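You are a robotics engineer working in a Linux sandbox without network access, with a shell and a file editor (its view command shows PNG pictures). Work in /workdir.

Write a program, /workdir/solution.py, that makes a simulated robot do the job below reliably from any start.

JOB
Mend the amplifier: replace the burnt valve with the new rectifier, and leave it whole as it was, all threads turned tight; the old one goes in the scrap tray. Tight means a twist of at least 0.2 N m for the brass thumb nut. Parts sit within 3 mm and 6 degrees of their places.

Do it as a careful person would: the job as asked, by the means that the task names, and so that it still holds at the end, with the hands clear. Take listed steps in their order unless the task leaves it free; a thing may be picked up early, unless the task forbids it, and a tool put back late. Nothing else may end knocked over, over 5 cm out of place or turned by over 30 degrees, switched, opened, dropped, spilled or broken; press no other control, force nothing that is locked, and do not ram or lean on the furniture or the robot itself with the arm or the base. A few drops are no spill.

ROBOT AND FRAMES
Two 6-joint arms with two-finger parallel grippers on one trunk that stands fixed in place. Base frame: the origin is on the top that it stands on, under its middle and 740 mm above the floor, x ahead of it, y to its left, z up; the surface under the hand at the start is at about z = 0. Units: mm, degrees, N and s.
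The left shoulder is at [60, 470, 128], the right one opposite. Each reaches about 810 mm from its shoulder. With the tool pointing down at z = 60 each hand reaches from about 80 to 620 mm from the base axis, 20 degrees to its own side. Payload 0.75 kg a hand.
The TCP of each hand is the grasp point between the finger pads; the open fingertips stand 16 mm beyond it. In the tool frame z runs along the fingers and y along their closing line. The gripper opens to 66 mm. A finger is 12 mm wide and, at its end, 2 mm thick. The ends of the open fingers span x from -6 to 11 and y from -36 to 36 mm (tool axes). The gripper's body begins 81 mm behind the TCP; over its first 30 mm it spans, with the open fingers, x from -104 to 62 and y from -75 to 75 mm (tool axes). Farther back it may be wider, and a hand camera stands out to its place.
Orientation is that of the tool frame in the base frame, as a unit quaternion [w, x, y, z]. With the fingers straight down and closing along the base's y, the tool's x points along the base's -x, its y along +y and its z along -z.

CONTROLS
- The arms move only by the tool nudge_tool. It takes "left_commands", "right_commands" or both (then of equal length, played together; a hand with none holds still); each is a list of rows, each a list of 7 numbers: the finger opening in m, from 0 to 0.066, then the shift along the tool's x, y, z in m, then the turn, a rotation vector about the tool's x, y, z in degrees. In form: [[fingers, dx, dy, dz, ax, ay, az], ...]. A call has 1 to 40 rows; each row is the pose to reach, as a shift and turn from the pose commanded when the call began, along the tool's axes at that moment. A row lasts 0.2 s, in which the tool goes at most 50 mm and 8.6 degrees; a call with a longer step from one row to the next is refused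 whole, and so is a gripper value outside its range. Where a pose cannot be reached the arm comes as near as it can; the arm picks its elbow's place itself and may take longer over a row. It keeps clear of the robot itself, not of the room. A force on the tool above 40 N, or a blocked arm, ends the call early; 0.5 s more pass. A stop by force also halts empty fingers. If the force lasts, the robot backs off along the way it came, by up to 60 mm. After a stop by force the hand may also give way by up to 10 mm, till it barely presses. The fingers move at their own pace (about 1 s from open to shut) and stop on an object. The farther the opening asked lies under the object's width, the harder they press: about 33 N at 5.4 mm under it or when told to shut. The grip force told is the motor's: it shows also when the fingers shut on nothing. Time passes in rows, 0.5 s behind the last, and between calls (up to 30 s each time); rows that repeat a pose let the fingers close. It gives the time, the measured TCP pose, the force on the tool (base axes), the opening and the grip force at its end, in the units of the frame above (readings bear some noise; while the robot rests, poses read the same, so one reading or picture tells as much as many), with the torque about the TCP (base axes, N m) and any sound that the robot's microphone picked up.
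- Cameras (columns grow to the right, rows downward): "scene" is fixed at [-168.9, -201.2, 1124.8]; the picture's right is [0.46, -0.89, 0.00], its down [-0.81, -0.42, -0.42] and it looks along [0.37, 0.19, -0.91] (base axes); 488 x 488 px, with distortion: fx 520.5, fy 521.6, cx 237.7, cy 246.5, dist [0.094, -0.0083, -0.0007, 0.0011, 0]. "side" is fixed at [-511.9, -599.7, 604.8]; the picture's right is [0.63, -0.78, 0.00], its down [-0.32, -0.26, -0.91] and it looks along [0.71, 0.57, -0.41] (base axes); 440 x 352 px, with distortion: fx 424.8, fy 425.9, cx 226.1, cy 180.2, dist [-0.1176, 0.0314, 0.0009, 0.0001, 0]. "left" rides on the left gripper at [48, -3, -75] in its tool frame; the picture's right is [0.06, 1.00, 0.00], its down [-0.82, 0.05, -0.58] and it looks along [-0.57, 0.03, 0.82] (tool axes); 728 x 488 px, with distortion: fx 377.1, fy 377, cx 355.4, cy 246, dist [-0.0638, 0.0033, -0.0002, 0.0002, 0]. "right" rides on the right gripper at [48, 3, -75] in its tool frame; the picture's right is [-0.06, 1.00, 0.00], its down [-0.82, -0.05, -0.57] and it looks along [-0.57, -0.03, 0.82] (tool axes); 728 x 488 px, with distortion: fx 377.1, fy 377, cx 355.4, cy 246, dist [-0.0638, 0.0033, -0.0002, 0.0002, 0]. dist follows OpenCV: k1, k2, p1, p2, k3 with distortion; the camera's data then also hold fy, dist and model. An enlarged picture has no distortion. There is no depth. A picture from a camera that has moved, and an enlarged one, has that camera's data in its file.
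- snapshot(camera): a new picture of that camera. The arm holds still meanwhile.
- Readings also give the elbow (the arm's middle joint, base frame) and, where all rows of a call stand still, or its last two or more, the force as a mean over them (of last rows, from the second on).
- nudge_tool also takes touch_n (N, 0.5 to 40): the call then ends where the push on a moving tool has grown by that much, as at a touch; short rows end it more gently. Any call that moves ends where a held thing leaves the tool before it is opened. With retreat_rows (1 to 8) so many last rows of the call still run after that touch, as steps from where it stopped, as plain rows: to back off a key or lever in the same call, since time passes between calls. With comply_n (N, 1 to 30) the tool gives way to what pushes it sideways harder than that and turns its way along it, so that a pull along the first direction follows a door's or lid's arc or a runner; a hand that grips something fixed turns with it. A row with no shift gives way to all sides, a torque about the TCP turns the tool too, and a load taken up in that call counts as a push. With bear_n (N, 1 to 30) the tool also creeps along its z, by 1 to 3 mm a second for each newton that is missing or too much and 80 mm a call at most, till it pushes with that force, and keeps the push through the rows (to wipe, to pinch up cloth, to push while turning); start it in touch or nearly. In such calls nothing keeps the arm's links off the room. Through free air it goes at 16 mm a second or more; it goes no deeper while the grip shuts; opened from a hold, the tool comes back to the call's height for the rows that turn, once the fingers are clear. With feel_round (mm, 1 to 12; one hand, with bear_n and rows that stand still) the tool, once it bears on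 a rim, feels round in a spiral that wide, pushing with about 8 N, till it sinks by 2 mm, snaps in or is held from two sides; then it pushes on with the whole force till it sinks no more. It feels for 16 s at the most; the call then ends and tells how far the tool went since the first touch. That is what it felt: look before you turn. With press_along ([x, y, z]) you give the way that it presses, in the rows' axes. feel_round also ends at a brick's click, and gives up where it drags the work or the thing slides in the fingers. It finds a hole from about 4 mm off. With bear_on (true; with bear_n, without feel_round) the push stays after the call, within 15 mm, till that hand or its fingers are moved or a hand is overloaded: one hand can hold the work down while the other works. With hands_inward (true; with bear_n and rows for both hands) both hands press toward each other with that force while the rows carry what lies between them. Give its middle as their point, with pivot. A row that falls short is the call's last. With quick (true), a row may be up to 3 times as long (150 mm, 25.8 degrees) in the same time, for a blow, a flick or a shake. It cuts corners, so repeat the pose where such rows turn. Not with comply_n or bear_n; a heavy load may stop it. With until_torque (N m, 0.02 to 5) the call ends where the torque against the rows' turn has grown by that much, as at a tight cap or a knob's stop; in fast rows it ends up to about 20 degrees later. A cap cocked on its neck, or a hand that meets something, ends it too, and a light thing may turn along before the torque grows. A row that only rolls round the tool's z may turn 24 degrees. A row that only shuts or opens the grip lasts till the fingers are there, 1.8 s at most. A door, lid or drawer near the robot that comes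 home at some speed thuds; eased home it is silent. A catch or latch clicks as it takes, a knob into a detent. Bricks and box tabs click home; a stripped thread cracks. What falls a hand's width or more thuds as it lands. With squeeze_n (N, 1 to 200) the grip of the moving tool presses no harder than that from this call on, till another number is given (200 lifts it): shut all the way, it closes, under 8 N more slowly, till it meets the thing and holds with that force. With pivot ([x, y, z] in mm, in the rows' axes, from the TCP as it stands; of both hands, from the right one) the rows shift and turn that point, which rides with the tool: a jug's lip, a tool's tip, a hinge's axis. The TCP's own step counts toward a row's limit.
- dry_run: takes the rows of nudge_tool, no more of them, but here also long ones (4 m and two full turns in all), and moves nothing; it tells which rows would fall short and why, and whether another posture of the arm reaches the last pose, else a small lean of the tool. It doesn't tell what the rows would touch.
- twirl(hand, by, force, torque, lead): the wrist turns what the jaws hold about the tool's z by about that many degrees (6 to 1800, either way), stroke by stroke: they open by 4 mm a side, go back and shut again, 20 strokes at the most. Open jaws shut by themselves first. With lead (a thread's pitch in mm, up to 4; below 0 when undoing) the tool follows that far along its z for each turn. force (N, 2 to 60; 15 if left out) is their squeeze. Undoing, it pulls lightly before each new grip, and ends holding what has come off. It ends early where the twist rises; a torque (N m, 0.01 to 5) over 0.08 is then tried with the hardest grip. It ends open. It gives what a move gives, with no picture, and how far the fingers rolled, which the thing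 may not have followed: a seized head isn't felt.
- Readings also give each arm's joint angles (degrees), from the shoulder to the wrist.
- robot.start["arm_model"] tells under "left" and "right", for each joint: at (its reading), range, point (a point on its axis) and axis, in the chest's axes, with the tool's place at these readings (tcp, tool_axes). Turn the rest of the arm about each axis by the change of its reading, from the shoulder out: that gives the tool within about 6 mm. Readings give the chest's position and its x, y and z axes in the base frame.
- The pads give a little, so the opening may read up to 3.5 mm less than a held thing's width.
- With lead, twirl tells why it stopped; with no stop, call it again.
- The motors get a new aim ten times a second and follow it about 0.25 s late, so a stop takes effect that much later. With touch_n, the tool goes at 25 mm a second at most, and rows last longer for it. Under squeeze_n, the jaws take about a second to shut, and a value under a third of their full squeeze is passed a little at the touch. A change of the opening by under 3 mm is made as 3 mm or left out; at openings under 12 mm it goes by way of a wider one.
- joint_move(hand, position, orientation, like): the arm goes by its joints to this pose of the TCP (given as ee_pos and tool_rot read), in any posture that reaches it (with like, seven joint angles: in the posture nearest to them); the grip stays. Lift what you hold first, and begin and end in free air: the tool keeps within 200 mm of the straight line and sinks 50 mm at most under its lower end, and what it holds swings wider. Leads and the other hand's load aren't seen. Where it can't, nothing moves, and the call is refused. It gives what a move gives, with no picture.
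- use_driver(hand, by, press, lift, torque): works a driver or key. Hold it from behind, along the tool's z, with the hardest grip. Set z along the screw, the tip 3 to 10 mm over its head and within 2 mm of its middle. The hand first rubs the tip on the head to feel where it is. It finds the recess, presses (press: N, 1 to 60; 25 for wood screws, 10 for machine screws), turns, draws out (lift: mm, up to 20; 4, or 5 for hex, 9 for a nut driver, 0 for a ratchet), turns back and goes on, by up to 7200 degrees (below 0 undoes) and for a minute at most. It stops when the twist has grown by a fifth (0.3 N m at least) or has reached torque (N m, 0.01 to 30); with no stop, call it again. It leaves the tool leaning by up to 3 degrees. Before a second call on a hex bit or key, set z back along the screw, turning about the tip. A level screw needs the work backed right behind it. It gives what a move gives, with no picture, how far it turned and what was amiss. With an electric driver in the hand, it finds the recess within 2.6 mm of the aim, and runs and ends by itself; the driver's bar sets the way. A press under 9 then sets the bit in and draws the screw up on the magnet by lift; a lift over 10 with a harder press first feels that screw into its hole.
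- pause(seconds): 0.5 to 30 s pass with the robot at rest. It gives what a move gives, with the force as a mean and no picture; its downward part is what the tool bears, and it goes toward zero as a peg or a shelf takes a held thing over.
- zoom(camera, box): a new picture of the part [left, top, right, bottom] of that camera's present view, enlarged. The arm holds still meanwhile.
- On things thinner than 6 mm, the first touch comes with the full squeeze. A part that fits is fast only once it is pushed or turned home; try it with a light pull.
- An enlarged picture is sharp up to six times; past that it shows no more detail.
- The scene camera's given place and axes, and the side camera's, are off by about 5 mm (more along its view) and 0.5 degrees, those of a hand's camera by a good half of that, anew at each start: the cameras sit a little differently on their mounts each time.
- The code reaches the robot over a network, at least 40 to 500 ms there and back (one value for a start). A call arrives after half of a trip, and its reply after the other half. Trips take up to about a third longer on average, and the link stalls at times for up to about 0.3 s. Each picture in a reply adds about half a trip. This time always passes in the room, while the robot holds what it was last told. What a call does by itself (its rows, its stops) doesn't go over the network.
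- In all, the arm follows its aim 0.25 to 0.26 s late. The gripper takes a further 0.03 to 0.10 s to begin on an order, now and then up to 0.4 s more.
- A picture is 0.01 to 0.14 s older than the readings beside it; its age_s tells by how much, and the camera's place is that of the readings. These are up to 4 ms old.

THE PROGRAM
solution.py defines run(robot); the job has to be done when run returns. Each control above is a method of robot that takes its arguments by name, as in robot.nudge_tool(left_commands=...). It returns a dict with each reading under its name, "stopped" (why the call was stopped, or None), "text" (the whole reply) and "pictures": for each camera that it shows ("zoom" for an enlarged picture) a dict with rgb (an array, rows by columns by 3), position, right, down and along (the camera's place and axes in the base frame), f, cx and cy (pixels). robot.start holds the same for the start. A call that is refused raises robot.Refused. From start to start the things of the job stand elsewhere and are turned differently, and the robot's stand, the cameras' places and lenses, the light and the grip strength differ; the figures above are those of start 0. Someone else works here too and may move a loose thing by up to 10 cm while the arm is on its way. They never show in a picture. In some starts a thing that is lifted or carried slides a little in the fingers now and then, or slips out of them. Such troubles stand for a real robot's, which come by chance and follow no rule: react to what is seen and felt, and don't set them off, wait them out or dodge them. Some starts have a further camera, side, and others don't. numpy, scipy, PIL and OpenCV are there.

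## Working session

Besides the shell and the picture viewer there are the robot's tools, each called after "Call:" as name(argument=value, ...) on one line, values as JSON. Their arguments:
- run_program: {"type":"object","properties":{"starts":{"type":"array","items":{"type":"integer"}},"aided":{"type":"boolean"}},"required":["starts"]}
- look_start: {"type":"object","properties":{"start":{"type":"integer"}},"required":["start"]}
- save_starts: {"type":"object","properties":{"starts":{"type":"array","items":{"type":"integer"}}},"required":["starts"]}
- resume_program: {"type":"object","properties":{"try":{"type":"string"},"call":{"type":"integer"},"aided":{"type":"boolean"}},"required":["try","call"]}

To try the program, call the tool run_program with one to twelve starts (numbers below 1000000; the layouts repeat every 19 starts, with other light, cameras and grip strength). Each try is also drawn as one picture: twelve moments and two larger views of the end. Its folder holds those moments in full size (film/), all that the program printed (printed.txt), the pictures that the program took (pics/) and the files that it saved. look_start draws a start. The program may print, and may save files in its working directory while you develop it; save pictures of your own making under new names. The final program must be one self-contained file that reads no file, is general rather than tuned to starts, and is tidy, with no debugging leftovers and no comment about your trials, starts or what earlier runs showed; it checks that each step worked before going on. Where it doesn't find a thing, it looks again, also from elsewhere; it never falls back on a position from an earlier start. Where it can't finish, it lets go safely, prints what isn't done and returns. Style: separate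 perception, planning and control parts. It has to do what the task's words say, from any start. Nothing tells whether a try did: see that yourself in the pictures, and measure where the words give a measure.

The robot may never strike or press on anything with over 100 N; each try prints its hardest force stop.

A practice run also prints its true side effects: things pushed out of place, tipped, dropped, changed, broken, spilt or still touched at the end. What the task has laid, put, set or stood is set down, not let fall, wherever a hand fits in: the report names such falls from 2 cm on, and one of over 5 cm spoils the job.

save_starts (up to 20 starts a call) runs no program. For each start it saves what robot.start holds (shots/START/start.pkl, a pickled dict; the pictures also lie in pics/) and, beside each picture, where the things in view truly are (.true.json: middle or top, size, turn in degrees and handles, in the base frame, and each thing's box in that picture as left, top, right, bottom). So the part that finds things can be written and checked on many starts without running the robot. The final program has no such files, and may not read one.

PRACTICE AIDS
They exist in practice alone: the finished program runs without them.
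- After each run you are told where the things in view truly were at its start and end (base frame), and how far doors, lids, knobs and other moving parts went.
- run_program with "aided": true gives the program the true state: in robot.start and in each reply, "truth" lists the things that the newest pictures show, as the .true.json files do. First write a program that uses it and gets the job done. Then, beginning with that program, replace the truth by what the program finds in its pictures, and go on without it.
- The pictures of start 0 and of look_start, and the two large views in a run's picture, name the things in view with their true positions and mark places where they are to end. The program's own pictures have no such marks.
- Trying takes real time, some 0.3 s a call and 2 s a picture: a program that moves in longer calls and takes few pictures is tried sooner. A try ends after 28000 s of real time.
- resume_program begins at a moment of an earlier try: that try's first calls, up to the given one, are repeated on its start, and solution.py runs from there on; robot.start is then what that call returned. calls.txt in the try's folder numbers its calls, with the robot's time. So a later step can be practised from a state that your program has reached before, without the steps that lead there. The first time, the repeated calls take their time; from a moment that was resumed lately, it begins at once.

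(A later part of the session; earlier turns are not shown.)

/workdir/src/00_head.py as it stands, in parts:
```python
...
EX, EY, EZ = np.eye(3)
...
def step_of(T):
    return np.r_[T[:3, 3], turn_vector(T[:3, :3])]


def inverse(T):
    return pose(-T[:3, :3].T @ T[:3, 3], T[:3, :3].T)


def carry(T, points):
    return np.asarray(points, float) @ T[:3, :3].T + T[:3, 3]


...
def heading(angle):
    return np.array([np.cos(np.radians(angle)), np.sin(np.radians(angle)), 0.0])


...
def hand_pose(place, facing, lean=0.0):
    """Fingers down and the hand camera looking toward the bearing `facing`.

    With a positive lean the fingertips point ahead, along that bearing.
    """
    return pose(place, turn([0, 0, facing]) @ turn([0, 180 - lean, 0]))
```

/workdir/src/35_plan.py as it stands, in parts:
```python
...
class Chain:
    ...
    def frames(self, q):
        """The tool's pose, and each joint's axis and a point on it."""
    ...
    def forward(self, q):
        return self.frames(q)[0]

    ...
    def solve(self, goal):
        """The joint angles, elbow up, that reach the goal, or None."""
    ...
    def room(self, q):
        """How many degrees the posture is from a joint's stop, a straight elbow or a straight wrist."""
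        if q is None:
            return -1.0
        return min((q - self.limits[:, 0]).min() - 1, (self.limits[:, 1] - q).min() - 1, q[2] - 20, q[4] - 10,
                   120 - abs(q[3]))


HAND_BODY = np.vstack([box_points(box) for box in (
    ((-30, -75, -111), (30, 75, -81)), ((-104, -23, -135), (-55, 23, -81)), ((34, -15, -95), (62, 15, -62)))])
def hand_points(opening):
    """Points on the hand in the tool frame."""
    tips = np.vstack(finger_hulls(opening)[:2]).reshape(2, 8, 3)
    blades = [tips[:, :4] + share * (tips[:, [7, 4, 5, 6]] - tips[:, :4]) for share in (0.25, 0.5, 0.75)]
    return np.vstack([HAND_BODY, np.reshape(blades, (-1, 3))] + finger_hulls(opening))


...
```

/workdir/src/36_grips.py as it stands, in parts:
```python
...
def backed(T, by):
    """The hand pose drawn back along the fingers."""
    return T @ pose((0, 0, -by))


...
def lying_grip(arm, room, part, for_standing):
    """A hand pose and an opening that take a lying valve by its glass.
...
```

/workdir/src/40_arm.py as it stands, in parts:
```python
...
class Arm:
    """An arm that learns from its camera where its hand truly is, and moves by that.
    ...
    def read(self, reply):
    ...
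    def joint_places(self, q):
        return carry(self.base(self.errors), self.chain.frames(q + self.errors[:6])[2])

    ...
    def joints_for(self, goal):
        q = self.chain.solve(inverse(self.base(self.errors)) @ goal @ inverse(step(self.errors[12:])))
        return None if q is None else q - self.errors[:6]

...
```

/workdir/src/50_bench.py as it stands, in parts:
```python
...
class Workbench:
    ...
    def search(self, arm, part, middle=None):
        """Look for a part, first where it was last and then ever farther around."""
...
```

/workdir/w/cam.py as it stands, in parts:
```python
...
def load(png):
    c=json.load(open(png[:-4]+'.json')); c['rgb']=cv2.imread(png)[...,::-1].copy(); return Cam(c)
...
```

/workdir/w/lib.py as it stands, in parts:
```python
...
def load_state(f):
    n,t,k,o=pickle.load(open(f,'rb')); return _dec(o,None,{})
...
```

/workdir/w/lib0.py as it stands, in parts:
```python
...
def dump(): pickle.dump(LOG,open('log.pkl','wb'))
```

```bash
cd /workdir && sed -n 700,772p runs/025_start61/log.txt | cut -c1-190
```

```text
 320   798   . r [  7.5 -12.6 160.6] z [-0.1 -3.1] f88.6 F [0.1 4.1 1.7] Tz 0.02 w 53.5 gf 33.5 
 321   799   . r [  8.8 -12.6 158.4] z [-0.3 -3.2] f89.4 F [-1.7  1.3 -0.6] Tz -0.08 w 53.5 gf 32.5 
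 322   800   . r [  8.4 -13.3 157.4] z [-0.5 -3.6] f89.0 F [-0.6  1.  -1.3] Tz 0.07 w 53.5 gf 33.2 
 322   800  =settle -> 0.18  
 322   800  >watch_cage 
 323   800   pic 57 left 
 323   800   sight L True 1.00/230 moved [ 0.2  0.1  0.1 -0.   0.   0. ]
 324   800   pic 58 left zoom
 324   800  =watch_cage -> 5.85  
 324   800    fits 0.63/138 0.53/175
 324   800  >settle R T([  8.7 -14.6 156. ] b-91.1 z[-0.1 -5.4 -1. ]) [-22.8   9.   87.3] 0.40 0.30
 325   802   . r [  7.9 -13.7 156.7] z [-0.1 -5.1] f88.9 F [-1.8 -4.5 -4.2] Tz 0.08 w 53.5 gf 32.4 
 326   803   . r [  7.9 -13.7 156.7] z [-0.1 -5.2] f88.9 F [-0.3 -2.9 -4.7] Tz 0.00 w 53.5 gf 32.3 
 327   804   . r [  7.8 -13.8 156.7] z [-0.1 -5.3] f88.8 F [-1.2 -2.5 -4.2] Tz 0.03 w 53.5 gf 32.7 
 328   805   . r [  7.4 -13.8 156.7] z [ 0.2 -5.4] f88.8 F [-0.9  3.6 -2. ] Tz 0.08 w 53.5 gf 33.2 
 329   806   . r [  7.3 -13.8 156.7] z [ 0.2 -5.5] f88.8 F [-1.5  4.  -0.6] Tz -0.01 w 53.5 gf 33.0 
 330   807   . r [  7.1 -14.  156.9] z [ 0.4 -5.6] f88.9 F [-1.9  0.5 -4.5] Tz -0.03 w 53.5 gf 33.4 
 331   808   . r [  7.1 -14.3 157.2] z [ 0.4 -5.7] f88.9 F [-2.5 -0.4 -4.5] Tz -0.03 w 53.5 gf 32.8 
 331   808  =settle -> 0.91  
 331   808  >touch_down R T([  8.7 -14.6 139. ] b-91.1 z[-0.1 -5.4 -1. ]) 12 7
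 332   809   . r [  7.3 -13.9 156.6] z [ 0.3 -5.3] f88.9 F [-0.7 14.1 12.1] Tz -0.28 w 53.5 gf 33.2 
 333   810   . r [  8.5 -13.5 156.1] z [-0.2 -4.2] f89.2 F [-1.5 11.5 16.1] Tz -0.14 w 53.5 gf 32.7 
 333   810  =touch_down -> 17.06  
 334   811  . r [  8.6 -13.6 156. ] z [-0.1 -4.1] f89.1 F [-1.4  8.3  3. ] Tz -0.09 w 53.5 gf 33.1 
 335   812  . r [  8.6 -13.6 156.2] z [-0.1 -4.6] f89.1 F [-3.1 -0.2 -2.7] Tz 0.12 w 53.5 gf 33.1 
 335   812  >settle R T([  8.7 -14.6 157. ] b-91.1 z[-0.1 -5.4 -1. ]) [-22.8   9.   87.3] 0.40 0.30
 336   813   . r [  8.5 -14.3 156.9] z [-0.1 -4.8] f89.1 F [-0.6  6.6 -1.8] Tz 0.15 w 53.5 gf 32.7 
 337   814   . r [  8.5 -14.5 157. ] z [-0.1 -5. ] f89.1 F [-2.3  1.8 -3.3] Tz 0.16 w 53.5 gf 33.0 
 338   815   . r [  8.5 -14.6 157.2] z [-0.1 -5. ] f89.0 F [-2.6 -0.5 -2.1] Tz 0.11 w 53.5 gf 32.2 
 339   816   . r [  8.3 -15.  157.7] z [ 0.1 -5.3] f89.0 F [-1.3 -0.2 -3.1] Tz 0.16 w 53.5 gf 33.0 
 339   816  =settle -> 0.29  
 339   816  >watch_cage 
 340   816   pic 59 left 
 340   816   sight L True 1.00/231 moved [ 0.2  0.1  0.1 -0.   0.  -0. ]
 341   816   pic 60 left zoom
 341   816   !! TROUBLE the left camera does not make out the cage
 341   816    fits 0.60/132 0.49/163
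 341   816 RECOVER 341: the left camera does not make out the cage @put_cage_on>lower_cage>watch_cage
 342   818 . l [-89.1 250.6 225.4] z [ 21.5 -29.8] f-55.8 F [-0.1 -1.3  1. ] Tz 0.00 w 65.5 gf 0.0 
 343   819 . l [-90.  249.4 225.8] z [ 21.3 -30.1] f-56.1 F [-0.3  0.3  1.1] Tz 0.12 w 65.5 gf 0.0 
 344   820 . l [-89.9 249.5 225.7] z [ 21.3 -30.1] f-56.1 F [-0.7  0.5  1.3] Tz 0.15 w 65.5 gf 0.1 
 345   822 . l [-90.9 249.5 257.8] z [ 21.4 -30.2] f-56.8 F [ 0.3 -1.2 -3.4] Tz -0.02 w 65.5 gf 0.1 
 345   822 . r [  8.2 -15.1 157.8] z [ 0.1 -5.4] f88.9 F [-1.4  1.1 -1.9] Tz 0.17 w 53.5 gf 32.9 
 346   823 . r [  8.2 -15.2 157.8] z [ 0.1 -5.5] f88.9 F [-0.1  9.8  0.1] Tz 0.10 w 53.5 gf 33.0 
 347   824 . r [  8.2 -15.2 157.9] z [ 0.1 -5.5] f88.9 F [-0.8  9.8  0.8] Tz 0.07 w 53.5 gf 33.5 
 348   825 . r [  9.3 -17.8 186.5] z [ 0. -7.] f89.0 F [-1.9  3.5 -8. ] Tz -0.05 w 53.5 gf 33.3 
 348   825 >lift_cage 
 349   827  . r [  9.6 -18.3 203.9] z [-0.  -7.2] f88.9 F [-1.8  2.4 -7.3] Tz -0.01 w 53.5 gf 32.7 
 350   829  . r [ 14.3 -23.6 248.9] z [ 0.1 -6.2] f88.1 F [-1.  -0.4 -6.5] Tz 0.00 w 53.5 gf 33.1 
 351   829 pic 61 right 
 351   829 sight R False 0.17/5 0.51/20 moved [ 0.  0.  0. -0. -0. -0.]
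 351   829 >check_hold  R pic61
 351   829 =check_hold -> False held T([-27.5   9.  137.1] b-91.1 z[ 5.4  0.  -1. ]) at T([  6.6 -11.  109.7] b-0.8 z[-0.3  0.8  1. ]) 
 351   829   fits 0.10/8 0.07/6 0.15/12 0.14/10 0.12/13 0.19/20 0.08/9
 351   829 >travel  L T([-93.2 247.8 227.6] b125.0 z[ 21.1 -30.2  -0.8]) 66.00
 352   831  . l [-93.7 248.4 228.5] z [ 21.1 -30. ] f-54.7 F [-0.5  0.2  2.6] Tz -0.02 w 65.5 gf 0.1 
 353   831 pic 62 left 
 353   831 sight L True 0.95/390 moved [ 0.   0.  -0.1  0.1 -0.  -0. ]
 353   831 >travel  R T([  8.7 -14.6 252. ] b-91.1 z[-0.1 -5.4 -1. ])
 354   832  . r [  8.4 -16.  253.8] z [-0.  -5.2] f88.5 F [ -1.7 -11.   -7.7] Tz 0.07 w 53.5 gf 32.8 
 354   832 >lower_cage 
 355   832  pic 63 right 
 355   832  sight R False 0.27/9 0.26/9 moved [ 0.  0.  0.  0. -0. -0.]
 355   832  >check_hold  R pic63
 355   832  =check_hold -> False held T([-27.5   9.  137.1] b-91.1 z[ 5.4  0.  -1. ]) at T([ -0.2  -0.4 114.6] b-0.3 z[-0.1 -0.2  1. ]) 
 355   832    fits 0.10/9 0.11/10 0.10/9 0.12/9 0.16/17 0.17/18 0.10/11
 355   832  >watch_cage 
 356   832   pic 64 left 
 356   832   sight L True 0.94/388 moved [-0.  -0.1 -0.   0.  -0.  -0. ]
 357   832   pic 65 left zoom
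 357   832   !! TROUBLE the left camera does not make out the cage
 357   832    fits 0.53/142 0.39/148
 357   832 RECOVER 357: the left camera does not make out the cage @put_cage_on>lower_cage>watch_cage
```

```bash
cd /workdir && ls runs/025_start60 | head -30; sed -n 175,182p runs/025_start60/calls.txt | cut -c1-300; cat w/dev.py | head -70; cat src/35_plan.py
```

```text
calls.txt
film
film.png
log.txt
pics
printed.txt
solution.py
st_0000_step0.pkl
st_0002_step1.pkl
st_0019_step2.pkl
st_0046_lift_nut.pkl
st_0049_set_down.pkl
st_0064_step3.pkl
st_0093_lift_nut.pkl
st_0096_set_down.pkl
st_0111_step4.pkl
st_0111_take_cage.pkl
st_0124_set_down.pkl
st_0139_step5.pkl
st_0142_take_standing.pkl
st_0153_pull_out.pkl
st_0161_lay_down.pkl
st_0174_step6.pkl
st_0175_take_lying.pkl
st_0193_recovered.pkl
st_0193_search.pkl
st_0196_take_lying.pkl
st_0210_recovered.pkl
st_0210_search.pkl
st_0213_take_lying.pkl
175 631.0 s nudge_tool
176 635.9 s nudge_tool
177 637.6 s nudge_tool
178 637.7 s snapshot
179 638.8 s nudge_tool
180 639.6 s nudge_tool
181 640.4 s nudge_tool
182 641.3 s nudge_tool

# ---------------- dev harness
import pickle, base64, zlib, time
np.set_printoptions(precision=2,suppress=True,linewidth=170)
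class Spy:
    def __init__(s,robot): s.r=robot; s.start=robot.start; s.Refused=robot.Refused; s.n=0; s.pics=0; s.truth={}; s.clock=0; s.note(robot.start)
    def note(s,r):
        for t in r.get('truth') or []:
            n=t['name']
            if n=='brass thumb nut': n='nut%+d'%(1 if t['centre'][1]>s.mid() else -1)
            s.truth[n]=t
        s.clock=r.get('clock',s.clock); s.last=r
    def mid(s): return s.truth['valve stand']['centre'][1]-230 if 'valve stand' in s.truth else 10
    def __getattr__(s,name):
        if name.startswith('__'): raise AttributeError(name)
        def call(**kw):
            r=getattr(s.r,name)(**kw); s.n+=1; s.pics+=name in('snapshot','zoom'); s.note(r); return r
        return call
def _mk(n): return object.__new__(globals()[n])
def _enc(o,memo):
    if isinstance(o,Spy): return ('@robot',)
    if type(o).__name__=='function': return ('@fn',o.__name__)
    if isinstance(o,Mat): return ('@mat',[(cv2.imencode('.png',(v.image[...,0]>200).astype(np.uint8)*255)[1].tobytes(),cv2.imencode('.png',v.blind.astype(np.uint8))[1].tobytes(),_enc(v,memo)) for v in o.views])
    if type(o).__name__ in globals() and hasattr(o,'__dict__') and not isinstance(o,type):
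        if id(o) in memo: return ('@ref',id(o))
        memo[id(o)]=1; d=dict(o.__dict__)
        if isinstance(o,View): d['image']=None; d['blind']=None
        return ('@obj',id(o),type(o).__name__,_enc(d,memo))
    if isinstance(o,dict): return {k:_enc(v,memo) for k,v in o.items()}
    if isinstance(o,list): return [_enc(v,memo) for v in o]
    if isinstance(o,tuple): return ('@tuple',[_enc(v,memo) for v in o])
    return o
def _dec(o,robot,memo):
    if isinstance(o,tuple):
        if o[0]=='@robot': return robot
        if o[0]=='@ref': return memo[o[1]]
        if o[0]=='@fn': return globals().get(o[1])
        if o[0]=='@mat':
            m=Mat()
            for im,bl,v in o[1]:
                v=_dec(v,robot,memo); v.image=np.dstack([cv2.imdecode(np.frombuffer(im,np.uint8),0).astype(np.float32)]*3); v.blind=cv2.imdecode(np.frombuffer(bl,np.uint8),0)>0; m.views.append(v)
            return m
        if o[0]=='@tuple': return tuple(_dec(v,robot,memo) for v in o[1])
        x=memo[o[1]]=_mk(o[2]); x.__dict__.update(_dec(o[3],robot,memo))
        if isinstance(x,Part) and not hasattr(x,'centre'): x.centre=(x.points.min(0)+x.points.max(0))/2
        if o[2]=='Repair' and getattr(x.burnt,'twin',None) is None: x.burnt.twin,x.rectifier.twin=x.rectifier,x.burnt
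        if o[2]=='Box': x.model=box_model(TRAY if 'tray' in x.name else STAND)
        return x
    if isinstance(o,dict): return {k:_dec(v,robot,memo) for k,v in o.items()}
    if isinstance(o,list): return [_dec(v,robot,memo) for v in o]
    return o
def restore(robot):
    n,t,k,o=pickle.loads(zlib.decompress(base64.b64decode(STATE))); robot.n=n; robot.truth={**t,**robot.truth}; return k,_dec(o,robot,{})


# ======================================================================================
# Planning: postures, clearance and ways
# ======================================================================================

JOINTS = [0, 1, 3, 4, 5, 6]


class Chain:
    """The kinematics that the robot reports for an arm, in the base frame."""

    def __init__(self, model, chest):
        self.chest = chest
        self.zero = np.array(model["at"], float)[JOINTS]
        self.limits = np.array(model["range"], float)[JOINTS]
        self.axes = unit(np.array(model["axis"], float)[JOINTS])
        self.points = np.array(model["point"], float)[JOINTS]
        u, _, v = np.linalg.svd(np.array(model["tool_axes"], float).T)
        self.tool = pose(model["tcp"], u @ v)

    def frames(self, q):
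        """The tool's pose, and each joint's axis and a point on it."""
        T, axes, points = self.chest, [], []
        for axis, point, angle in zip(self.axes, self.points, q - self.zero):
            axes.append(T[:3, :3] @ axis)
            points.append(T[:3, :3] @ point + T[:3, 3])
            R = turn(axis * angle)
            T = T @ pose(point - R @ point, R)
        return T @ self.tool, np.array(axes), np.array(points)

    def forward(self, q):
        return self.frames(q)[0]

    def motion(self, q):
        """The tool's pose, and its shift and turn for a degree of each joint."""
        T, axes, points = self.frames(q)
        return T, np.vstack([np.radians(np.cross(axes, T[:3, 3] - points)).T, axes.T])

    def solve(self, goal):
        """The joint angles, elbow up, that reach the goal, or None."""
        axes, (shoulder, elbow, wrist) = self.axes, self.points[[1, 2, 4]]
        local = inverse(self.chest) @ goal
        upper, fore = elbow - shoulder, wrist - elbow
        reach = carry(local @ inverse(self.tool), wrist) - shoulder
        bend = (reach @ reach - upper @ upper - fore @ fore) / (2 * np.linalg.norm(upper) * np.linalg.norm(fore))
        if abs(bend) >= 1:
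            return None
        d = np.zeros(6)
        d[0] = angle_about(axes[0], wrist - shoulder, reach)
        d[2] = np.degrees(np.arccos(bend)) - angle_between(upper, fore)
        d[1] = angle_about(axes[1], upper + turn(axes[2] * d[2]) @ fore, turn(-axes[0] * d[0]) @ reach)
        rest = (turn(axes[0] * d[0]) @ turn(axes[1] * d[1]) @ turn(axes[2] * d[2])).T @ local[:3, :3]
        d[3] = angle_about(axes[3], self.tool[:3, 2], rest[:, 2])
        d[4] = angle_between(fore, rest[:, 2]) - angle_between(fore, self.tool[:3, 2])
        rest = (turn(axes[3] * d[3]) @ turn(axes[4] * d[4])).T @ rest
        d[5] = angle_about(axes[5], self.tool[:3, 0], rest[:, 0])
        T, J = self.motion(self.zero + d)
        return wrap(self.zero + d + np.linalg.solve(J.T @ J + 1e-3 * np.eye(6), J.T @ difference(goal, T)))

    def room(self, q):
        """How many degrees the posture is from a joint's stop, a straight elbow or a straight wrist."""
        if q is None:
            return -1.0
        return min((q - self.limits[:, 0]).min() - 1, (self.limits[:, 1] - q).min() - 1, q[2] - 20, q[4] - 10,
                   120 - abs(q[3]))


HAND_BODY = np.vstack([box_points(box) for box in (
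    ((-30, -75, -111), (30, 75, -81)), ((-104, -23, -135), (-55, 23, -81)), ((34, -15, -95), (62, 15, -62)))])


def hand_points(opening):
    """Points on the hand in the tool frame."""
    tips = np.vstack(finger_hulls(opening)[:2]).reshape(2, 8, 3)
    blades = [tips[:, :4] + share * (tips[:, [7, 4, 5, 6]] - tips[:, :4]) for share in (0.25, 0.5, 0.75)]
    return np.vstack([HAND_BODY, np.reshape(blades, (-1, 3))] + finger_hulls(opening))


class Room:
    """What stands on the bench, by name: a pose, boxes in that frame and a sideways rounding."""

    def __init__(self):
        self.things = {}

    def put(self, name, T, boxes, radius=0.0):
        boxes = np.array(boxes, float)
        self.things[name] = (inverse(T), boxes.mean(1), (boxes[:, 1] - boxes[:, 0]) / 2, radius)

    def take(self, name):
        self.things.pop(name, None)

    def distances(self, points, skip=()):
        """How far each point is from the nearest thing."""
        nearest = np.full(len(points), 1e3)
        for name, (back, middles, halves, radius) in self.things.items():
            if name not in skip:
                gaps = np.maximum(abs(carry(back, points)[:, None] - middles) - halves, 0)
                sideways = np.maximum(np.hypot(gaps[..., 0], gaps[..., 1]) - radius, 0)
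                nearest = np.minimum(nearest, np.hypot(sideways, gaps[..., 2]).min(1))
        return nearest


def clearance(arm, q, room, points, skip=(), floor=True):
    """How far the arm, with these points in its tool frame, is from the things and the mat."""
    T, joints = arm.true_pose(q), arm.joint_places(q)
    body = carry(T, points)
    links = np.vstack([np.linspace(joints[2], joints[4], 8), np.linspace(joints[4], carry(T, (0, 0, -125)), 3)])
    gap = min(room.distances(body, skip).min(), room.distances(links, skip).min() - 35, links[:, 2].min() - 35)
    return min(gap, body[:, 2].min() if floor else carry(T, HAND_BODY)[:, 2].min())


def joint_line(arm, first, last, pace=40.0, swing=7.5):
    """Postures, a row apart, on the straight line between two postures."""
    poses = [arm.chain.forward(q) for q in np.linspace(first, last, 7)]
    shift, angle = np.max([np.linalg.norm(difference(a, b).reshape(2, 3), axis=1) for a, b in zip(poses, poses[1:])], 0)
    return list(np.linspace(first, last, int(6 * max(shift / pace, angle / swing)) + 2)[1:])


def find_way(arm, goal, room, points, tries=600, margin=25.0):
    """A path of postures to the goal that keeps clear of everything, or None.

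    Where neither the straight way nor one over the top will do, so many random detours are tried.
    """
    start, last = arm.pose, arm.joints_for(goal)
    if arm.chain.room(last) < 0 or clearance(arm, last, room, points) <= 0:
        return None
    ends = [(T[:3, 3], clearance(arm, q, room, points) - 2) for T, q in ((start, arm.q), (goal, last))]

    def clear(q):
        place = arm.true_pose(q)[:3, 3]
        need = min([margin] + [gap + 0.15 * np.linalg.norm(place - end) for end, gap in ends])
        return clearance(arm, q, room, points) >= need

    def raised(T, by, aside=(0, 0)):
        """The pose lifted; where that is out of reach, leaning outward as well."""
        outward = np.cross(unit((T[:3, 3] - arm.shoulder) * [1, 1, 0]), EZ)
        for lean in (0, 10, 20, 35):
            q = arm.joints_for(pose(T[:3, 3] + np.r_[aside, by], turn(outward * lean) @ T[:3, :3]))
            if arm.chain.room(q) >= 0:
                return q
        return None

    def detours():
        yield []
        for rise in (30, 60, 100, 150, 200):
            top = max(start[2, 3], goal[2, 3]) + rise - 30
            yield [raised(start, rise), raised(goal, rise)]
            yield [raised(start, max(top - start[2, 3], 5)), raised(goal, max(top - goal[2, 3], 5))]
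        for radius, rise in itertools.product((330, 270, 220), (10, 60)):
            top = max(start[2, 3], goal[2, 3]) + rise
            inward = [(arm.shoulder - T[:3, 3])[:2] for T in (start, goal)]
            first, third = (raised(T, top - T[2, 3], way - radius * unit(way)) for T, way in zip((start, goal), inward))
            yield [raised(start, rise), third]
            yield [raised(start, rise), first, third]
        chance = np.random.default_rng(0)
        for k in range(tries):
            first, third = (raised(T, chance.uniform(10, 120), chance.normal(size=2) * 40) for T in (start, goal))
            between = arm.true_pose(arm.q + chance.uniform(0.3, 0.7) * (last - arm.q)) @ spin(chance.normal() * 25)
            middle = raised(between, chance.uniform(20, 200), chance.normal(size=2) * 110)
            yield [first, middle, third] if k % 3 else [first, third]

    for vias in detours():
        if all(arm.chain.room(q) >= 0 for q in vias) and all(map(clear, vias)):
            stops = [arm.q] + vias + [last]
            path = [q for a, b in zip(stops, stops[1:]) for q in joint_line(arm, a, b)]
            halves = [(q + p) / 2 for q, p in zip(path, [arm.q] + path)]
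            if all(map(clear, halves[2::5] + path + halves)):
                return path
    return None
```

```bash
cd /workdir && cat w/build.py; cat > /tmp/a.py <<'E'
exec(open('/workdir/w/lib.py').read())
r=load_state('/workdir/runs/025_start60/st_0175_take_lying.pkl')
a=r.left
print(a.chain.limits.T, a.errors.round(1))
g,o=lying_grip(a,r.room,r.rectifier,True)
for b in (70,50,28,0):
    q=a.joints_for(backed(g,b)); print(b,q,a.chain.room(q), a.chain.forward(q)[:3,3]); print(a.joint_places(q).round(0).tolist())
print(a.shoulder, a.bench[:3,3])
E
OMP_NUM_THREADS=1 python3 /tmp/a.py
```

```text
import sys,glob,base64,zlib,pickle
src=''.join(open(f).read() for f in sorted(glob.glob('/workdir/src/*.py')))
if len(sys.argv)>1:
    src+=open('/workdir/w/dev.py').read()
    if len(sys.argv)>2: src+='\nSTATE=%r\n'%base64.b64encode(zlib.compress(open(sys.argv[2],'rb').read()))
    src+=open(sys.argv[1]).read()
open('/workdir/solution.py','w').write(src.rstrip()+'\n')
import ast; ast.parse(src)
[[-175. -104.    2. -175. -105. -175.]
 [ 175.   70.  178.  175.  126.  175.]] [  0.1   0.6  -0.1  -1.5  -2.   -1.5 -11.7  -2.5   1.    0.4  -0.5  -0.2   0.4  -0.4   0.    0.1  -0.1   0. ]
70 [ 85.11 -20.73 152.56 -34.84  72.4  -43.51] 24.436688246613812 [178.18 365.77  72.88]
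[[-111.0, 409.0, 81.0], [-112.0, 409.0, 129.0], [-118.0, 454.0, 431.0], [-105.0, 308.0, 296.0], [-99.0, 234.0, 228.0], [-42.0, 267.0, 147.0]]
50 [ 81.35 -18.39 154.91 -37.79  67.06 -42.69] 22.085210556543018 [189.05 371.8   57.29]
[[-111.0, 409.0, 81.0], [-112.0, 409.0, 129.0], [-119.0, 442.0, 433.0], [-99.0, 308.0, 286.0], [-88.0, 241.0, 213.0], [-31.0, 273.0, 131.0]]
28 [ 76.98 -15.04 157.15 -41.97  61.   -40.91] 19.853692130207037 [201.18 378.43  40.26]
[[-111.0, 409.0, 81.0], [-112.0, 409.0, 129.0], [-118.0, 424.0, 434.0], [-90.0, 306.0, 275.0], [-76.0, 247.0, 195.0], [-19.0, 280.0, 114.0]]
0 [ 71.12  -9.52 159.35 -49.27  53.37 -36.71] 17.64732997675725 [216.92 386.84  18.8 ]
[[-111.0, 409.0, 81.0], [-112.0, 409.0, 129.0], [-110.0, 395.0, 435.0], [-78.0, 303.0, 260.0], [-61.0, 256.0, 173.0], [-4.0, 289.0, 92.0]]
[-111.73  409.02  129.08] [161.27  58.43  -0.  ]
```

View /workdir/runs/025_start60/film.png

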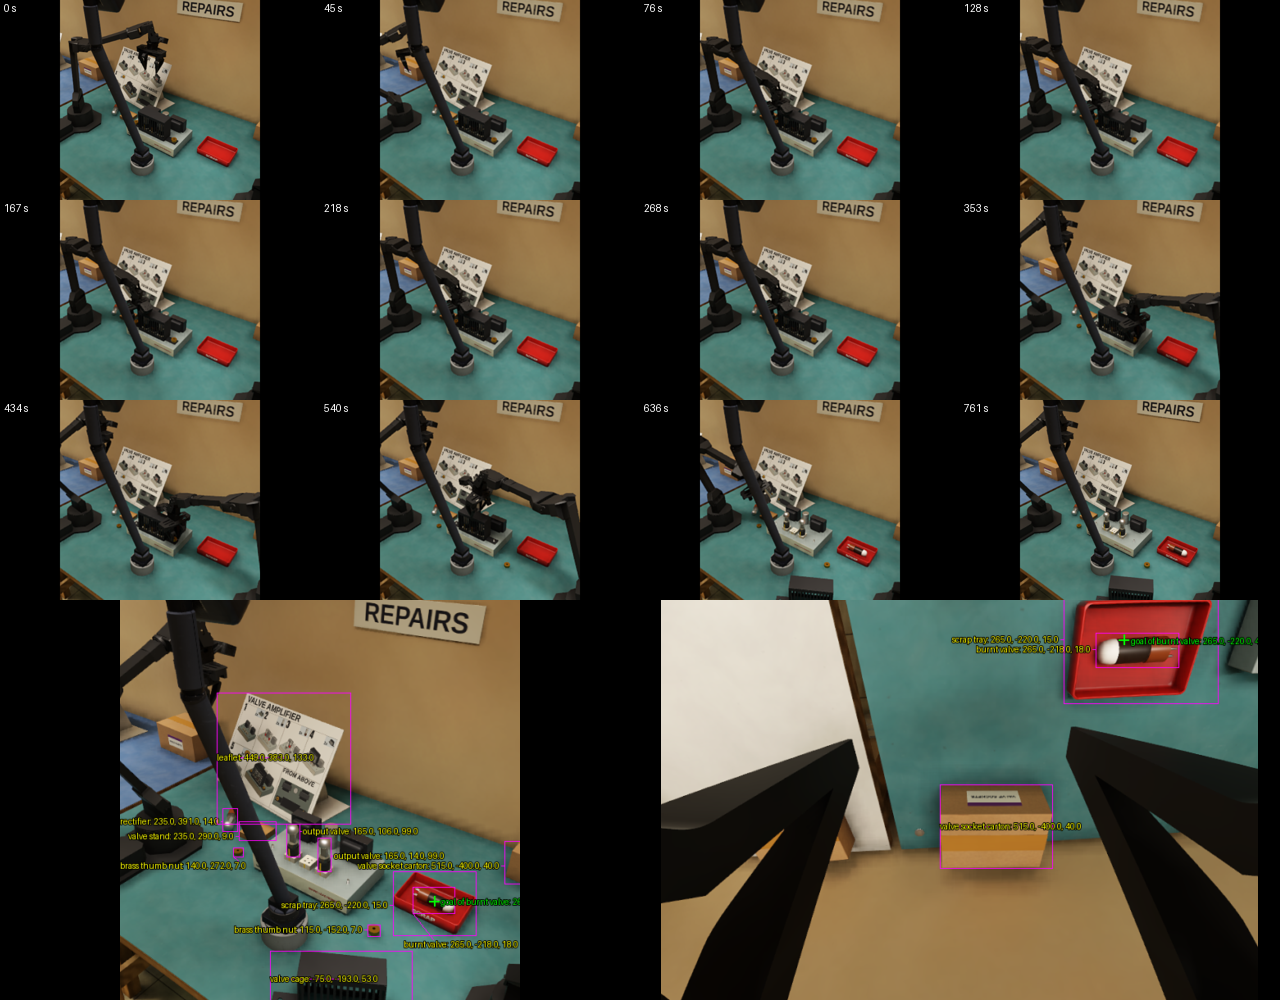

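```bash
cd /workdir && cat > w/x1.py <<'E'
def run(robot):
    arm=Arm(robot,'left',robot.start); f=open('dry.txt','w'); T0=arm.chain.forward(arm.q)
    def dry(qs):
        rows=[[float(v) for v in np.r_[0.042,x[:3]/1000,x[3:]]] for x in (step_of(inverse(T0)@arm.chain.forward(q)) for q in qs)]
        try: r=robot.dry_run(left_commands=rows); return r
        except robot.Refused as e: return {'text':'REFUSED '+str(e)}
    for q in ([85.11,-20.73,152.56,-34.84,72.4,-43.51],[76.98,-15.04,157.15,-41.97,61,-40.91],[71.12,-9.52,159.35,-49.27,53.37,-36.71]):
        r=dry(np.linspace(arm.q,q,20)[1:]); print(list(r),r['text'][:900])
E
python3 w/build.py w/x1.py
```

```text
(no output)
```

Call:
run_program(starts=[60], aided=true)

```text
start 60: the program ran to its end; ended at 0 s after 3 calls; force stops 0; side effects: none; picture: runs/026_start60/film.png
truly, at the start (base frame, mm): valve cage middle [165.0, 60.0, 103.0], turned -90.0 degrees; output valve middle [165.0, 106.0, 99.0], turned -90.0 degrees; output valve middle [165.0, 14.0, 99.0], turned -90.0 degrees; rectifier middle [235.0, 391.0, 14.0], turned -64.0 degrees; brass thumb nut middle [165.0, 172.0, 60.0], turned -90.0 degrees; brass thumb nut middle [165.0, -52.0, 60.0], turned -90.0 degrees; burnt valve middle [165.0, 60.0, 99.0], turned -90.0 degrees; amp scrap top [265.0, -220.0, 4.0], turned -90.0 degrees; amplifier chassis middle [205.0, 60.0, 56.0], turned -90.0 degrees; valve stand middle [235.0, 290.0, 9.0], turned -90.0 degrees; leaflet middle [449.0, 383.0, 133.0], turned -99.0 degrees; valve socket carton middle [515.0, -400.0, 40.0], turned -94.0 degrees; scrap tray middle [265.0, -220.0, 15.0], turned -90.0 degrees; packing slip carton middle [510.0, -730.0, 25.0], turned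 -86.0 degrees
truly, at the end (base frame, mm): valve cage middle [165.0, 60.0, 103.0], turned -90.0 degrees; output valve middle [165.0, 106.0, 99.0], turned -90.0 degrees; output valve middle [165.0, 14.0, 99.0], turned -90.0 degrees; rectifier middle [235.0, 391.0, 14.0], turned -64.0 degrees; brass thumb nut middle [165.0, 172.0, 60.0], turned -90.0 degrees; brass thumb nut middle [165.0, -52.0, 60.0], turned -90.0 degrees; burnt valve middle [165.0, 60.0, 99.0], turned -90.0 degrees; amp scrap top [265.0, -220.0, 4.0], turned -90.0 degrees; amplifier chassis middle [205.0, 60.0, 56.0], turned -90.0 degrees; valve stand middle [235.0, 290.0, 9.0], turned -90.0 degrees; leaflet middle [449.0, 383.0, 133.0], turned -99.0 degrees; valve socket carton middle [515.0, -400.0, 40.0], turned -94.0 degrees; scrap tray middle [265.0, -220.0, 15.0], turned -90.0 degrees; packing slip carton middle [510.0, -730.0, 25.0], turned -86.0 degrees
['stopped', 'text', 'left hand would fall short', 'truth', 'pictures'] left hand would fall short: row 19 (row 19: the arm would meet the robot's body; short by 9.0 mm and 4.0 degrees; no clear posture reaches the last pose from here; it does with the tool turned by [10.0, 7.0, 9.0] degrees about the base axes)
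['stopped', 'text', 'left hand would fall short', 'truth', 'pictures'] left hand would fall short: row 19 (row 19: the arm would meet the robot's body; short by 17.0 mm and 8.0 degrees; no clear posture reaches the last pose from here; it does with the tool turned by [19.0, 13.0, 19.0] degrees about the base axes)
['stopped', 'text', 'left hand would fall short', 'truth', 'pictures'] left hand would fall short: row 18, 19 (row 18: the arm would meet the robot's body; short by 8.0 mm and 3.0 degrees; no clear posture reaches the last pose from here; it does with the tool turned by [19.0, 13.0, 19.0] degrees about the base axes)
```

```bash
cd /workdir && cat > w/x1.py <<'E'
import re
def run(robot):
    out=[]; rng=np.random.default_rng(1)
    arm=Arm(robot,'left',robot.start); T0=arm.chain.forward(arm.q)
    def dry(qs):
        rows=[[float(v) for v in np.r_[0.042,x[:3]/1000,x[3:]]] for x in (step_of(inverse(T0)@arm.chain.forward(q)) for q in qs)]
        try: return robot.dry_run(left_commands=rows)['text']
        except robot.Refused as e: return 'REFUSED '+str(e)
    sh=arm.chain.frames(arm.q)[2][1]
    while len(out)<500:
        az=rng.uniform(-100,20); z=rng.choice([rng.uniform(15,100),rng.uniform(15,350)]); facing=az+rng.choice([rng.uniform(-180,180),rng.uniform(-90,90)]); lean=rng.choice([0,rng.uniform(-35,45),rng.uniform(20,45)])
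        qs=[]
        for r in np.arange(400,80,-10.):
            q=arm.chain.solve(hand_pose(sh*[1,1,0]+r*heading(az)+z*EZ,facing,lean))
            if arm.chain.room(q)<1:
                if qs: break
                continue
            if qs and abs(q-qs[-1]).max()>30: break
            qs.append(q)
        if len(qs)<8: continue
        qs=list(np.linspace(arm.q,qs[0],9)[1:-1])+qs
        out.append((np.array(qs),dry(qs)))
    pickle.dump(out,open('dry.pkl','wb'))
E
python3 w/build.py w/x1.py
```

```text
(no output)
```

Call:
run_program(starts=[60], aided=true)

```text
start 60: the program ran to its end; ended at 108 s after 500 calls; force stops 0; side effects: none; picture: runs/027_start60/film.png
truly, at the start (base frame, mm): valve cage middle [165.0, 60.0, 103.0], turned -90.0 degrees; output valve middle [165.0, 106.0, 99.0], turned -90.0 degrees; output valve middle [165.0, 14.0, 99.0], turned -90.0 degrees; rectifier middle [235.0, 391.0, 14.0], turned -64.0 degrees; brass thumb nut middle [165.0, 172.0, 60.0], turned -90.0 degrees; brass thumb nut middle [165.0, -52.0, 60.0], turned -90.0 degrees; burnt valve middle [165.0, 60.0, 99.0], turned -90.0 degrees; amp scrap top [265.0, -220.0, 4.0], turned -90.0 degrees; amplifier chassis middle [205.0, 60.0, 56.0], turned -90.0 degrees; valve stand middle [235.0, 290.0, 9.0], turned -90.0 degrees; leaflet middle [449.0, 383.0, 133.0], turned -99.0 degrees; valve socket carton middle [515.0, -400.0, 40.0], turned -94.0 degrees; scrap tray middle [265.0, -220.0, 15.0], turned -90.0 degrees; packing slip carton middle [510.0, -730.0, 25.0], turned -86.0 degrees
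truly, at the end (base frame, mm): valve cage middle [165.0, 60.0, 103.0], turned -90.0 degrees; output valve middle [165.0, 106.0, 99.0], turned -90.0 degrees; output valve middle [165.0, 14.0, 99.0], turned -90.0 degrees; rectifier middle [235.0, 391.0, 14.0], turned -64.0 degrees; brass thumb nut middle [165.0, 172.0, 60.0], turned -90.0 degrees; brass thumb nut middle [165.0, -52.0, 60.0], turned -90.0 degrees; burnt valve middle [165.0, 60.0, 99.0], turned -90.0 degrees; amp scrap top [265.0, -220.0, 4.0], turned -90.0 degrees; amplifier chassis middle [205.0, 60.0, 56.0], turned -90.0 degrees; valve stand middle [235.0, 290.0, 9.0], turned -90.0 degrees; leaflet middle [449.0, 383.0, 133.0], turned -99.0 degrees; valve socket carton middle [515.0, -400.0, 40.0], turned -94.0 degrees; scrap tray middle [265.0, -220.0, 15.0], turned -90.0 degrees; packing slip carton middle [510.0, -730.0, 25.0], turned -86.0 degrees
```

```bash
cd /workdir && cat > /tmp/a.py <<'E'
exec(open('/workdir/w/lib.py').read())
import re,collections
import matplotlib; matplotlib.use('Agg'); import matplotlib.pyplot as plt
E
python3 -c "import matplotlib" 2>&1; cat > /tmp/a.py <<'E'
exec(open('/workdir/w/lib.py').read())
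import re,collections
D=pickle.load(open('/workdir/runs/027_start60/dry.pkl','rb'))
st=pickle.load(open('/workdir/shots/3/start.pkl','rb')); a=Arm(None,'left',st)
c=collections.Counter(re.sub(r'[-\d.,]+','',t)[:110].replace('  ','') for q,t in D)
for k,v in c.most_common(12): print(v,k)
first=[];ok=[]
for qs,t in D:
    m=re.search(r'row (\d+): ([^;]*)',t)
    if not m: ok+=list(qs[7:]); continue
    k=int(m.group(1))-1
    if k<8: continue
    ok+=list(qs[7:k]); first.append((qs[k],m.group(2)))
print(len(first),len(ok))
rows=[]
for q,why in first:
    T,ax,p=a.chain.frames(q); sh=p[1]
    f=lambda x:(np.hypot(*(x-sh)[:2]),x[2])
    rows.append(np.r_[q,f(p[4]),f(T[:3,3]),'body' in why])
rows=np.array(rows); rows=rows[np.argsort(rows[:,2])]
np.set_printoptions(precision=0,suppress=True,linewidth=170,threshold=100000)
print(rows[::8])
pickle.dump((first,ok),open('/tmp/dry.pkl','wb'))
E
OMP_NUM_THREADS=1 python3 /tmp/a.py
```

```text
Traceback (most recent call last):
  File "<string>", line 1, in <module>
    import matplotlib
ModuleNotFoundError: No module named 'matplotlib'
153 every row is in reach
55 left hand would fall short: row (row : the arm would meet the robot's body; short bymm anddegrees; n
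49 left hand would fall short: row (row : the arm would meet the robot's body; short bymm anddegrees;
46 left hand would fall short: row(row : the arm would meet the robot's body; short bymm anddegrees; no
44 left hand would fall short: row(row : the arm would meet the robot's body; short bymm anddegrees; 
30 left hand would fall short: row(row : the arm would meet the robot's body; short bymm anddegrees
26 left hand would fall short: row (row : the arm would meet the robot's body; short bymm anddegrees; no 
17 left hand would fall short: row(row : the arm would meet the robot's body; short bymm anddegrees; no c
14 left hand would fall short: row (row : the arm would meet the robot's body; short bymm anddegree
13 left hand would fall short: row (row : jointat its end ( is at the shoulder)
12 left hand would fall short: row(row : the arm would meet the robot's body; short bymm anddegre
8 left hand would fall short: row(row : jointat its end ( is at the shoulder
304 12449
[[  13.   -1.  136.   13.   87. -167.  265.  215.  140.   72.    1.]
 [  44.  -14.  142.  -15.   80.  157.  220.  249.  140.   77.    1.]
 [  44.  -26.  144.  -10.   77.  150.  186.  284.  140.   93.    1.]
 [  -6.  -60.  146.   30.  115. -123.   71.  348.   90.  187.    1.]
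 [  85.  -27.  148.   -8.   73.  -27.  173.  269.  130.   76.    1.]
 [ -14.  -39.  149.    0.   70.   38.  140.  296.  140.   97.    1.]
 [  28.  -39.  149.    0.   69.   84.  140.  293.  140.   93.    1.]
 [  -6.  -34.  150.    1.   65.   69.  151.  279.  150.   80.    1.]
 [  32.  -38.  150.   -0.   68.  -55.  140.  287.  140.   87.    1.]
 [  79.  -21.  151.  -30.   73.  -42.  179.  238.  150.   73.    1.]
 [   5.  -41.  151.    0.   75.    2.  129.  289.  110.   91.    1.]
 [  22.  -47.  152.   -0.   76. -137.  110.  301.  110.  101.    1.]
 [  42.  -28.  152.   -0.   56. -130.  160.  255.  160.   55.    1.]
 [  48.  -23.  152.   -0.   51.  -84.  170.  237.  170.   37.    1.]
 [  71.  -36.  153.   -0.   63.  -86.  140.  272.  140.   72.    1.]
 [ -13.  -40.  153.   -0.   67.  -36.  130.  278.  130.   78.    1.]
 [  25.  -21.  153.    0.   48.   59.  170.  227.  170.   27.    1.]
 [  38.  -26.  154.    0.   52.   41.  160.  240.  160.   40.    1.]
 [  44.  -26.  154.    0.   52.   82.  160.  239.  160.   39.    1.]
 [  51.  -39.  154.   -0.   65.  -37.  130.  271.  130.   71.    1.]
 [  22.  -36.  154.    6.   58.  -56.  136.  263.  150.   64.    1.]
 [  54.  -60.  154.  -26.   87.  -85.   71.  306.  110.  126.    1.]
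 [  75.  -29.  155.   -0.   54.  -63.  150.  242.  150.   42.    1.]
 [  43.  -45.  156.    0.   70.  167.  110.  278.  110.   78.    1.]
 [  69.  -45.  156.    0.   69.   -0.  110.  274.  110.   74.    1.]
 [  10.  -44.  157.    0.   68.    0.  110.  270.  110.   70.    1.]
 [  -4.  -25.  157.    0.   48.   20.  150.  224.  150.   24.    1.]
 [  71.  -24.  158.    0.   46.  144.  150.  219.  150.   19.    1.]
 [  80.  -43.  158.    0.   64.   -4.  110.  259.  110.   59.    1.]
 [  55.  -42.  159.   20.   57.  -76.  112.  254.  150.   65.    1.]
 [ -34.  -19.  160.   45.   45. -117.  149.  200.  190.   28.    1.]
 [ -15.  -22.  160.   52.   57. -128.  142.  203.  190.   53.    1.]
 [  69.  -33.  161.  -37.   47.   92.  121.  226.  180.   50.    1.]
 [  -1.  -60.  163.   -4.   57.   11.   63.  262.  130.   74.    1.]
 [  82.  -36.  164.   13.   33.  -30.  109.  222.  180.   37.    1.]
 [  99.  -70.  165.  -28.   73.   70.   38.  259.  120.   85.    1.]
 [  63.  -25.  167.   54.   30. -100.  112.  189.  190.   17.    1.]
 [  20.  -22.  169.   65.   35. -120.  108.  179.  190.   17.    1.]]
```

```bash
cd /workdir && cat > /tmp/a.py <<'E'
exec(open('/workdir/w/lib.py').read())
first,ok=pickle.load(open('/tmp/dry.pkl','rb'))
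st=pickle.load(open('/workdir/runs/025_start60/../../shots/3/start.pkl','rb')); a=Arm(None,'left',st)
P=hand_points(42)
def feats(q):
    T,ax,p=a.chain.frames(q); sh=p[1]; B=carry(T,P); r=np.hypot(*(B-sh)[:,:2].T)
    tip=np.arange(len(P))>=len(HAND_BODY)
    def cyl(R,z,m): return np.hypot(np.maximum(r[m]-R,0),np.maximum(B[m,2]-z,0)).min()
    al=np.ones(len(P),bool)
    seg=np.linspace(p[1],p[2],12); du=np.linalg.norm(B[:,None]-seg,axis=2).min()
    return [cyl(110,18,tip),cyl(72,175,tip),cyl(72,175,~tip),du,np.hypot(*(T[:3,3]-sh)[:2]),T[2,3],np.hypot(*(p[4]-sh)[:2]),p[4][2],q[2]]
F=np.array([feats(q) for q,w in first if 'body' in w]); O=np.array([feats(q) for q in ok[::3]])
print('fail',len(F),'ok',len(O))
np.set_printoptions(precision=0,suppress=True,linewidth=170,threshold=100000)
m=F[:,:3].min(1); print(np.percentile(m,[0,25,50,75,90,95,99,100]))
print(F[np.argsort(-m)][:30])
print('ok near',O[np.argsort(O[:,:3].min(1))][:200:10])
pickle.dump((F,O),open('/tmp/fo.pkl','wb'))
E
OMP_NUM_THREADS=1 python3 /tmp/a.py
```

```text
fail 304 ok 4150
[ 0.  0.  1. 13. 21. 26. 36. 39.]
[[ 39.  45.  49.  98. 140.  72. 265. 215. 136.]
 [ 41.  65.  38. 111. 200.  28. 191. 183. 153.]
 [ 36.  48.  46. 112. 150.  68. 243. 217. 141.]
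 [ 38.  36.  39. 110. 130.  69. 241. 233. 140.]
 [ 41.  63.  36. 110. 200.  28. 188. 185. 153.]
 [ 43.  39.  34.  98. 140.  77. 220. 249. 142.]
 [ 41.  30.  33. 105. 130.  73. 221. 242. 143.]
 [ 65.  76.  30. 111. 210.  48.  91. 206. 169.]
 [ 34.  56.  29. 101. 180.  29. 195. 189. 152.]
 [ 30.  36.  29. 101. 150.  58. 220. 222. 145.]
 [ 63.  69.  29. 110. 210.  53.  87. 204. 169.]
 [ 48.  28.  28.  99. 130.  85. 226. 232. 143.]
 [ 37.  54.  27.  99. 190.  35. 184. 181. 154.]
 [ 27.  34.  34.  90. 130.  63. 249. 208. 140.]
 [ 42.  49.  26. 100. 190.  22. 120. 203. 164.]
 [ 28.  31.  26.  98. 160.  37. 160. 237. 154.]
 [ 56.  28.  26.  76. 120.  93. 200. 272. 143.]
 [ 37.  63.  25. 116. 200.  16. 100. 185. 169.]
 [ 24.  32.  29. 101. 160.  25. 160. 225. 155.]
 [ 29.  31.  24.  96. 160.  40. 160. 240. 154.]
 [ 62.  25.  24. 101. 120.  95. 219. 265. 141.]
 [ 60.  29.  23.  96. 140.  93. 186. 284. 144.]
 [ 28.  30.  23.  96. 160.  39. 160. 239. 154.]
 [ 34.  49.  23. 102. 190.  17. 108. 193. 167.]
 [ 32.  48.  22.  95. 170.  26. 183. 220. 152.]
 [ 33.  48.  22.  94. 170.  33. 170. 233. 153.]
 [ 35.  48.  22.  95. 170.  37. 170. 237. 152.]
 [ 28.  48.  22.  95. 180.  25. 180. 182. 155.]
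 [ 29.  30.  22.  94. 160.  45. 160. 244. 153.]
 [ 23.  35.  21.  94. 160.  30. 187. 224. 151.]]
ok near [[ 96.   0.   7.  69. 110. 131.  81. 328. 150.]
 [104.   0.  25.  69.  90. 138.  90. 338. 147.]
 [ 73.   7.   0.  56. 150.  96.  90. 265. 160.]
 [107.   0.  20.  85. 120. 141.  88. 335. 148.]
 [ 65.   5.   0.  55. 140.  99.  65. 279. 160.]
 [106.   0.   3.  54.  90. 143.  39. 329. 152.]
 [115.   0.  48.  73.  90. 147. 199. 315. 138.]
 [ 76.   0.  10.  81. 130. 110. 130. 310. 148.]
 [ 27.  12.   0.  68. 130.  61. 130. 260. 156.]
 [ 56.   1.   0.  40. 140.  87.  48. 252. 166.]
 [ 65.  20.   0.  85. 150.  94. 140. 293. 149.]
 [ 34.  52.   1.  73. 160.  31. 184. 229. 151.]
 [ 59.  35.   2.  75. 180.  69. 149. 229. 157.]
 [106.   3.   3.  68. 120. 143.  63. 329. 151.]
 [ 64.  31.   4.  90. 150.  96. 150. 296. 148.]
 [ 89.  28.   6.  87. 150. 124. 179. 271. 147.]
 [ 67.  43.   7.  79. 190.  72. 154. 219. 157.]
 [ 84.   8.  23.  88. 140. 117. 140. 317. 146.]
 [ 52.  35.   9.  87. 160.  78. 160. 277. 149.]
 [ 57.  37.  10.  87. 160.  87. 171. 259. 149.]]
```

```bash
cd /workdir && cat > /tmp/a.py <<'E'
exec(open('/workdir/w/lib.py').read())
first,ok=pickle.load(open('/tmp/dry.pkl','rb'))
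st=pickle.load(open('/workdir/shots/3/start.pkl','rb')); a=Arm(None,'left',st)
P=hand_points(42)
def rz(q):
    T,ax,p=a.chain.frames(q); sh=p[1]; B=carry(T,P); L=np.vstack([np.linspace(p[2],p[4],8),np.linspace(p[4],carry(T,(0,0,-125)),3)]); B=np.vstack([B,L])
    return np.c_[np.hypot(*(B-sh)[:,:2].T),B[:,2],np.r_[np.zeros(len(P)),np.full(11,35)]]
F=np.array([rz(q) for q,w in first if 'body' in w]); O=np.array([rz(q) for q in ok[::3]])
def gap(X,R,Z): return (np.hypot(np.maximum(X[...,0]-R,0),np.maximum(X[...,1]-Z,0))-X[...,2]).min(1)
for R in (72,100,105,110,115,120):
  print(R,[(Z,int((gap(F,R,Z)>.5).sum()),int(gap(F,R,Z).max()),round(float((gap(O,R,Z)<.5).mean()),2)) for Z in (100,120,140,160,175)])
E
OMP_NUM_THREADS=1 python3 /tmp/a.py
```

```text
72 [(100, 289, 68, 0.0), (120, 248, 48, 0.0), (140, 208, 46, 0.01), (160, 173, 45, 0.02), (175, 151, 45, 0.02)]
100 [(100, 159, 68, 0.01), (120, 75, 48, 0.03), (140, 35, 28, 0.05), (160, 24, 17, 0.07), (175, 16, 17, 0.08)]
105 [(100, 109, 68, 0.02), (120, 39, 48, 0.04), (140, 24, 28, 0.07), (160, 15, 12, 0.09), (175, 10, 12, 0.1)]
110 [(100, 65, 68, 0.02), (120, 19, 48, 0.05), (140, 11, 28, 0.08), (160, 7, 8, 0.1), (175, 4, 7, 0.11)]
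115 [(100, 37, 68, 0.03), (120, 10, 48, 0.06), (140, 6, 28, 0.09), (160, 3, 8, 0.11), (175, 2, 2, 0.13)]
120 [(100, 16, 68, 0.04), (120, 6, 48, 0.07), (140, 3, 28, 0.1), (160, 1, 8, 0.13), (175, 0, 0, 0.14)]
```

```bash
cd /workdir && cat > w/x1.py <<'E'
import re
def run(robot):
    out=[]; rng=np.random.default_rng(1)
    arms=[Arm(robot,s,robot.start) for s in('left','right')]
    def dry(arm,qs):
        T0=arm.chain.forward(arm.q)
        rows=[[float(v) for v in np.r_[0.042,x[:3]/1000,x[3:]]] for x in (step_of(inverse(T0)@arm.chain.forward(q)) for q in qs)]
        try: return robot.dry_run(**{arm.side+'_commands':rows})['text']
        except robot.Refused as e: return 'REFUSED '+str(e)
    while len(out)<500:
        arm=arms[rng.integers(2)]
        az=arm.end*rng.uniform(-30,130); z=rng.choice([rng.uniform(15,200),rng.uniform(15,400)]); facing=-90*arm.end+rng.uniform(-150,150); lean=rng.choice([0,rng.uniform(-35,45)])
        qs=[]
        for r in np.arange(280,0,-10.):
            q=arm.chain.solve(hand_pose(r*heading(az)+z*EZ,facing,lean))
            if arm.chain.room(q)<1:
                if qs: break
                continue
            if qs and abs(q-qs[-1]).max()>30: break
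            qs.append(q)
        if len(qs)<12: continue
        qs=list(np.linspace(arm.q,qs[0],9)[1:-1])+qs
        out.append((arm.side,np.array(qs),dry(arm,qs)))
    pickle.dump((out,robot.start),open('dry.pkl','wb'))
E
python3 w/build.py w/x1.py
```

```text
(no output)
```

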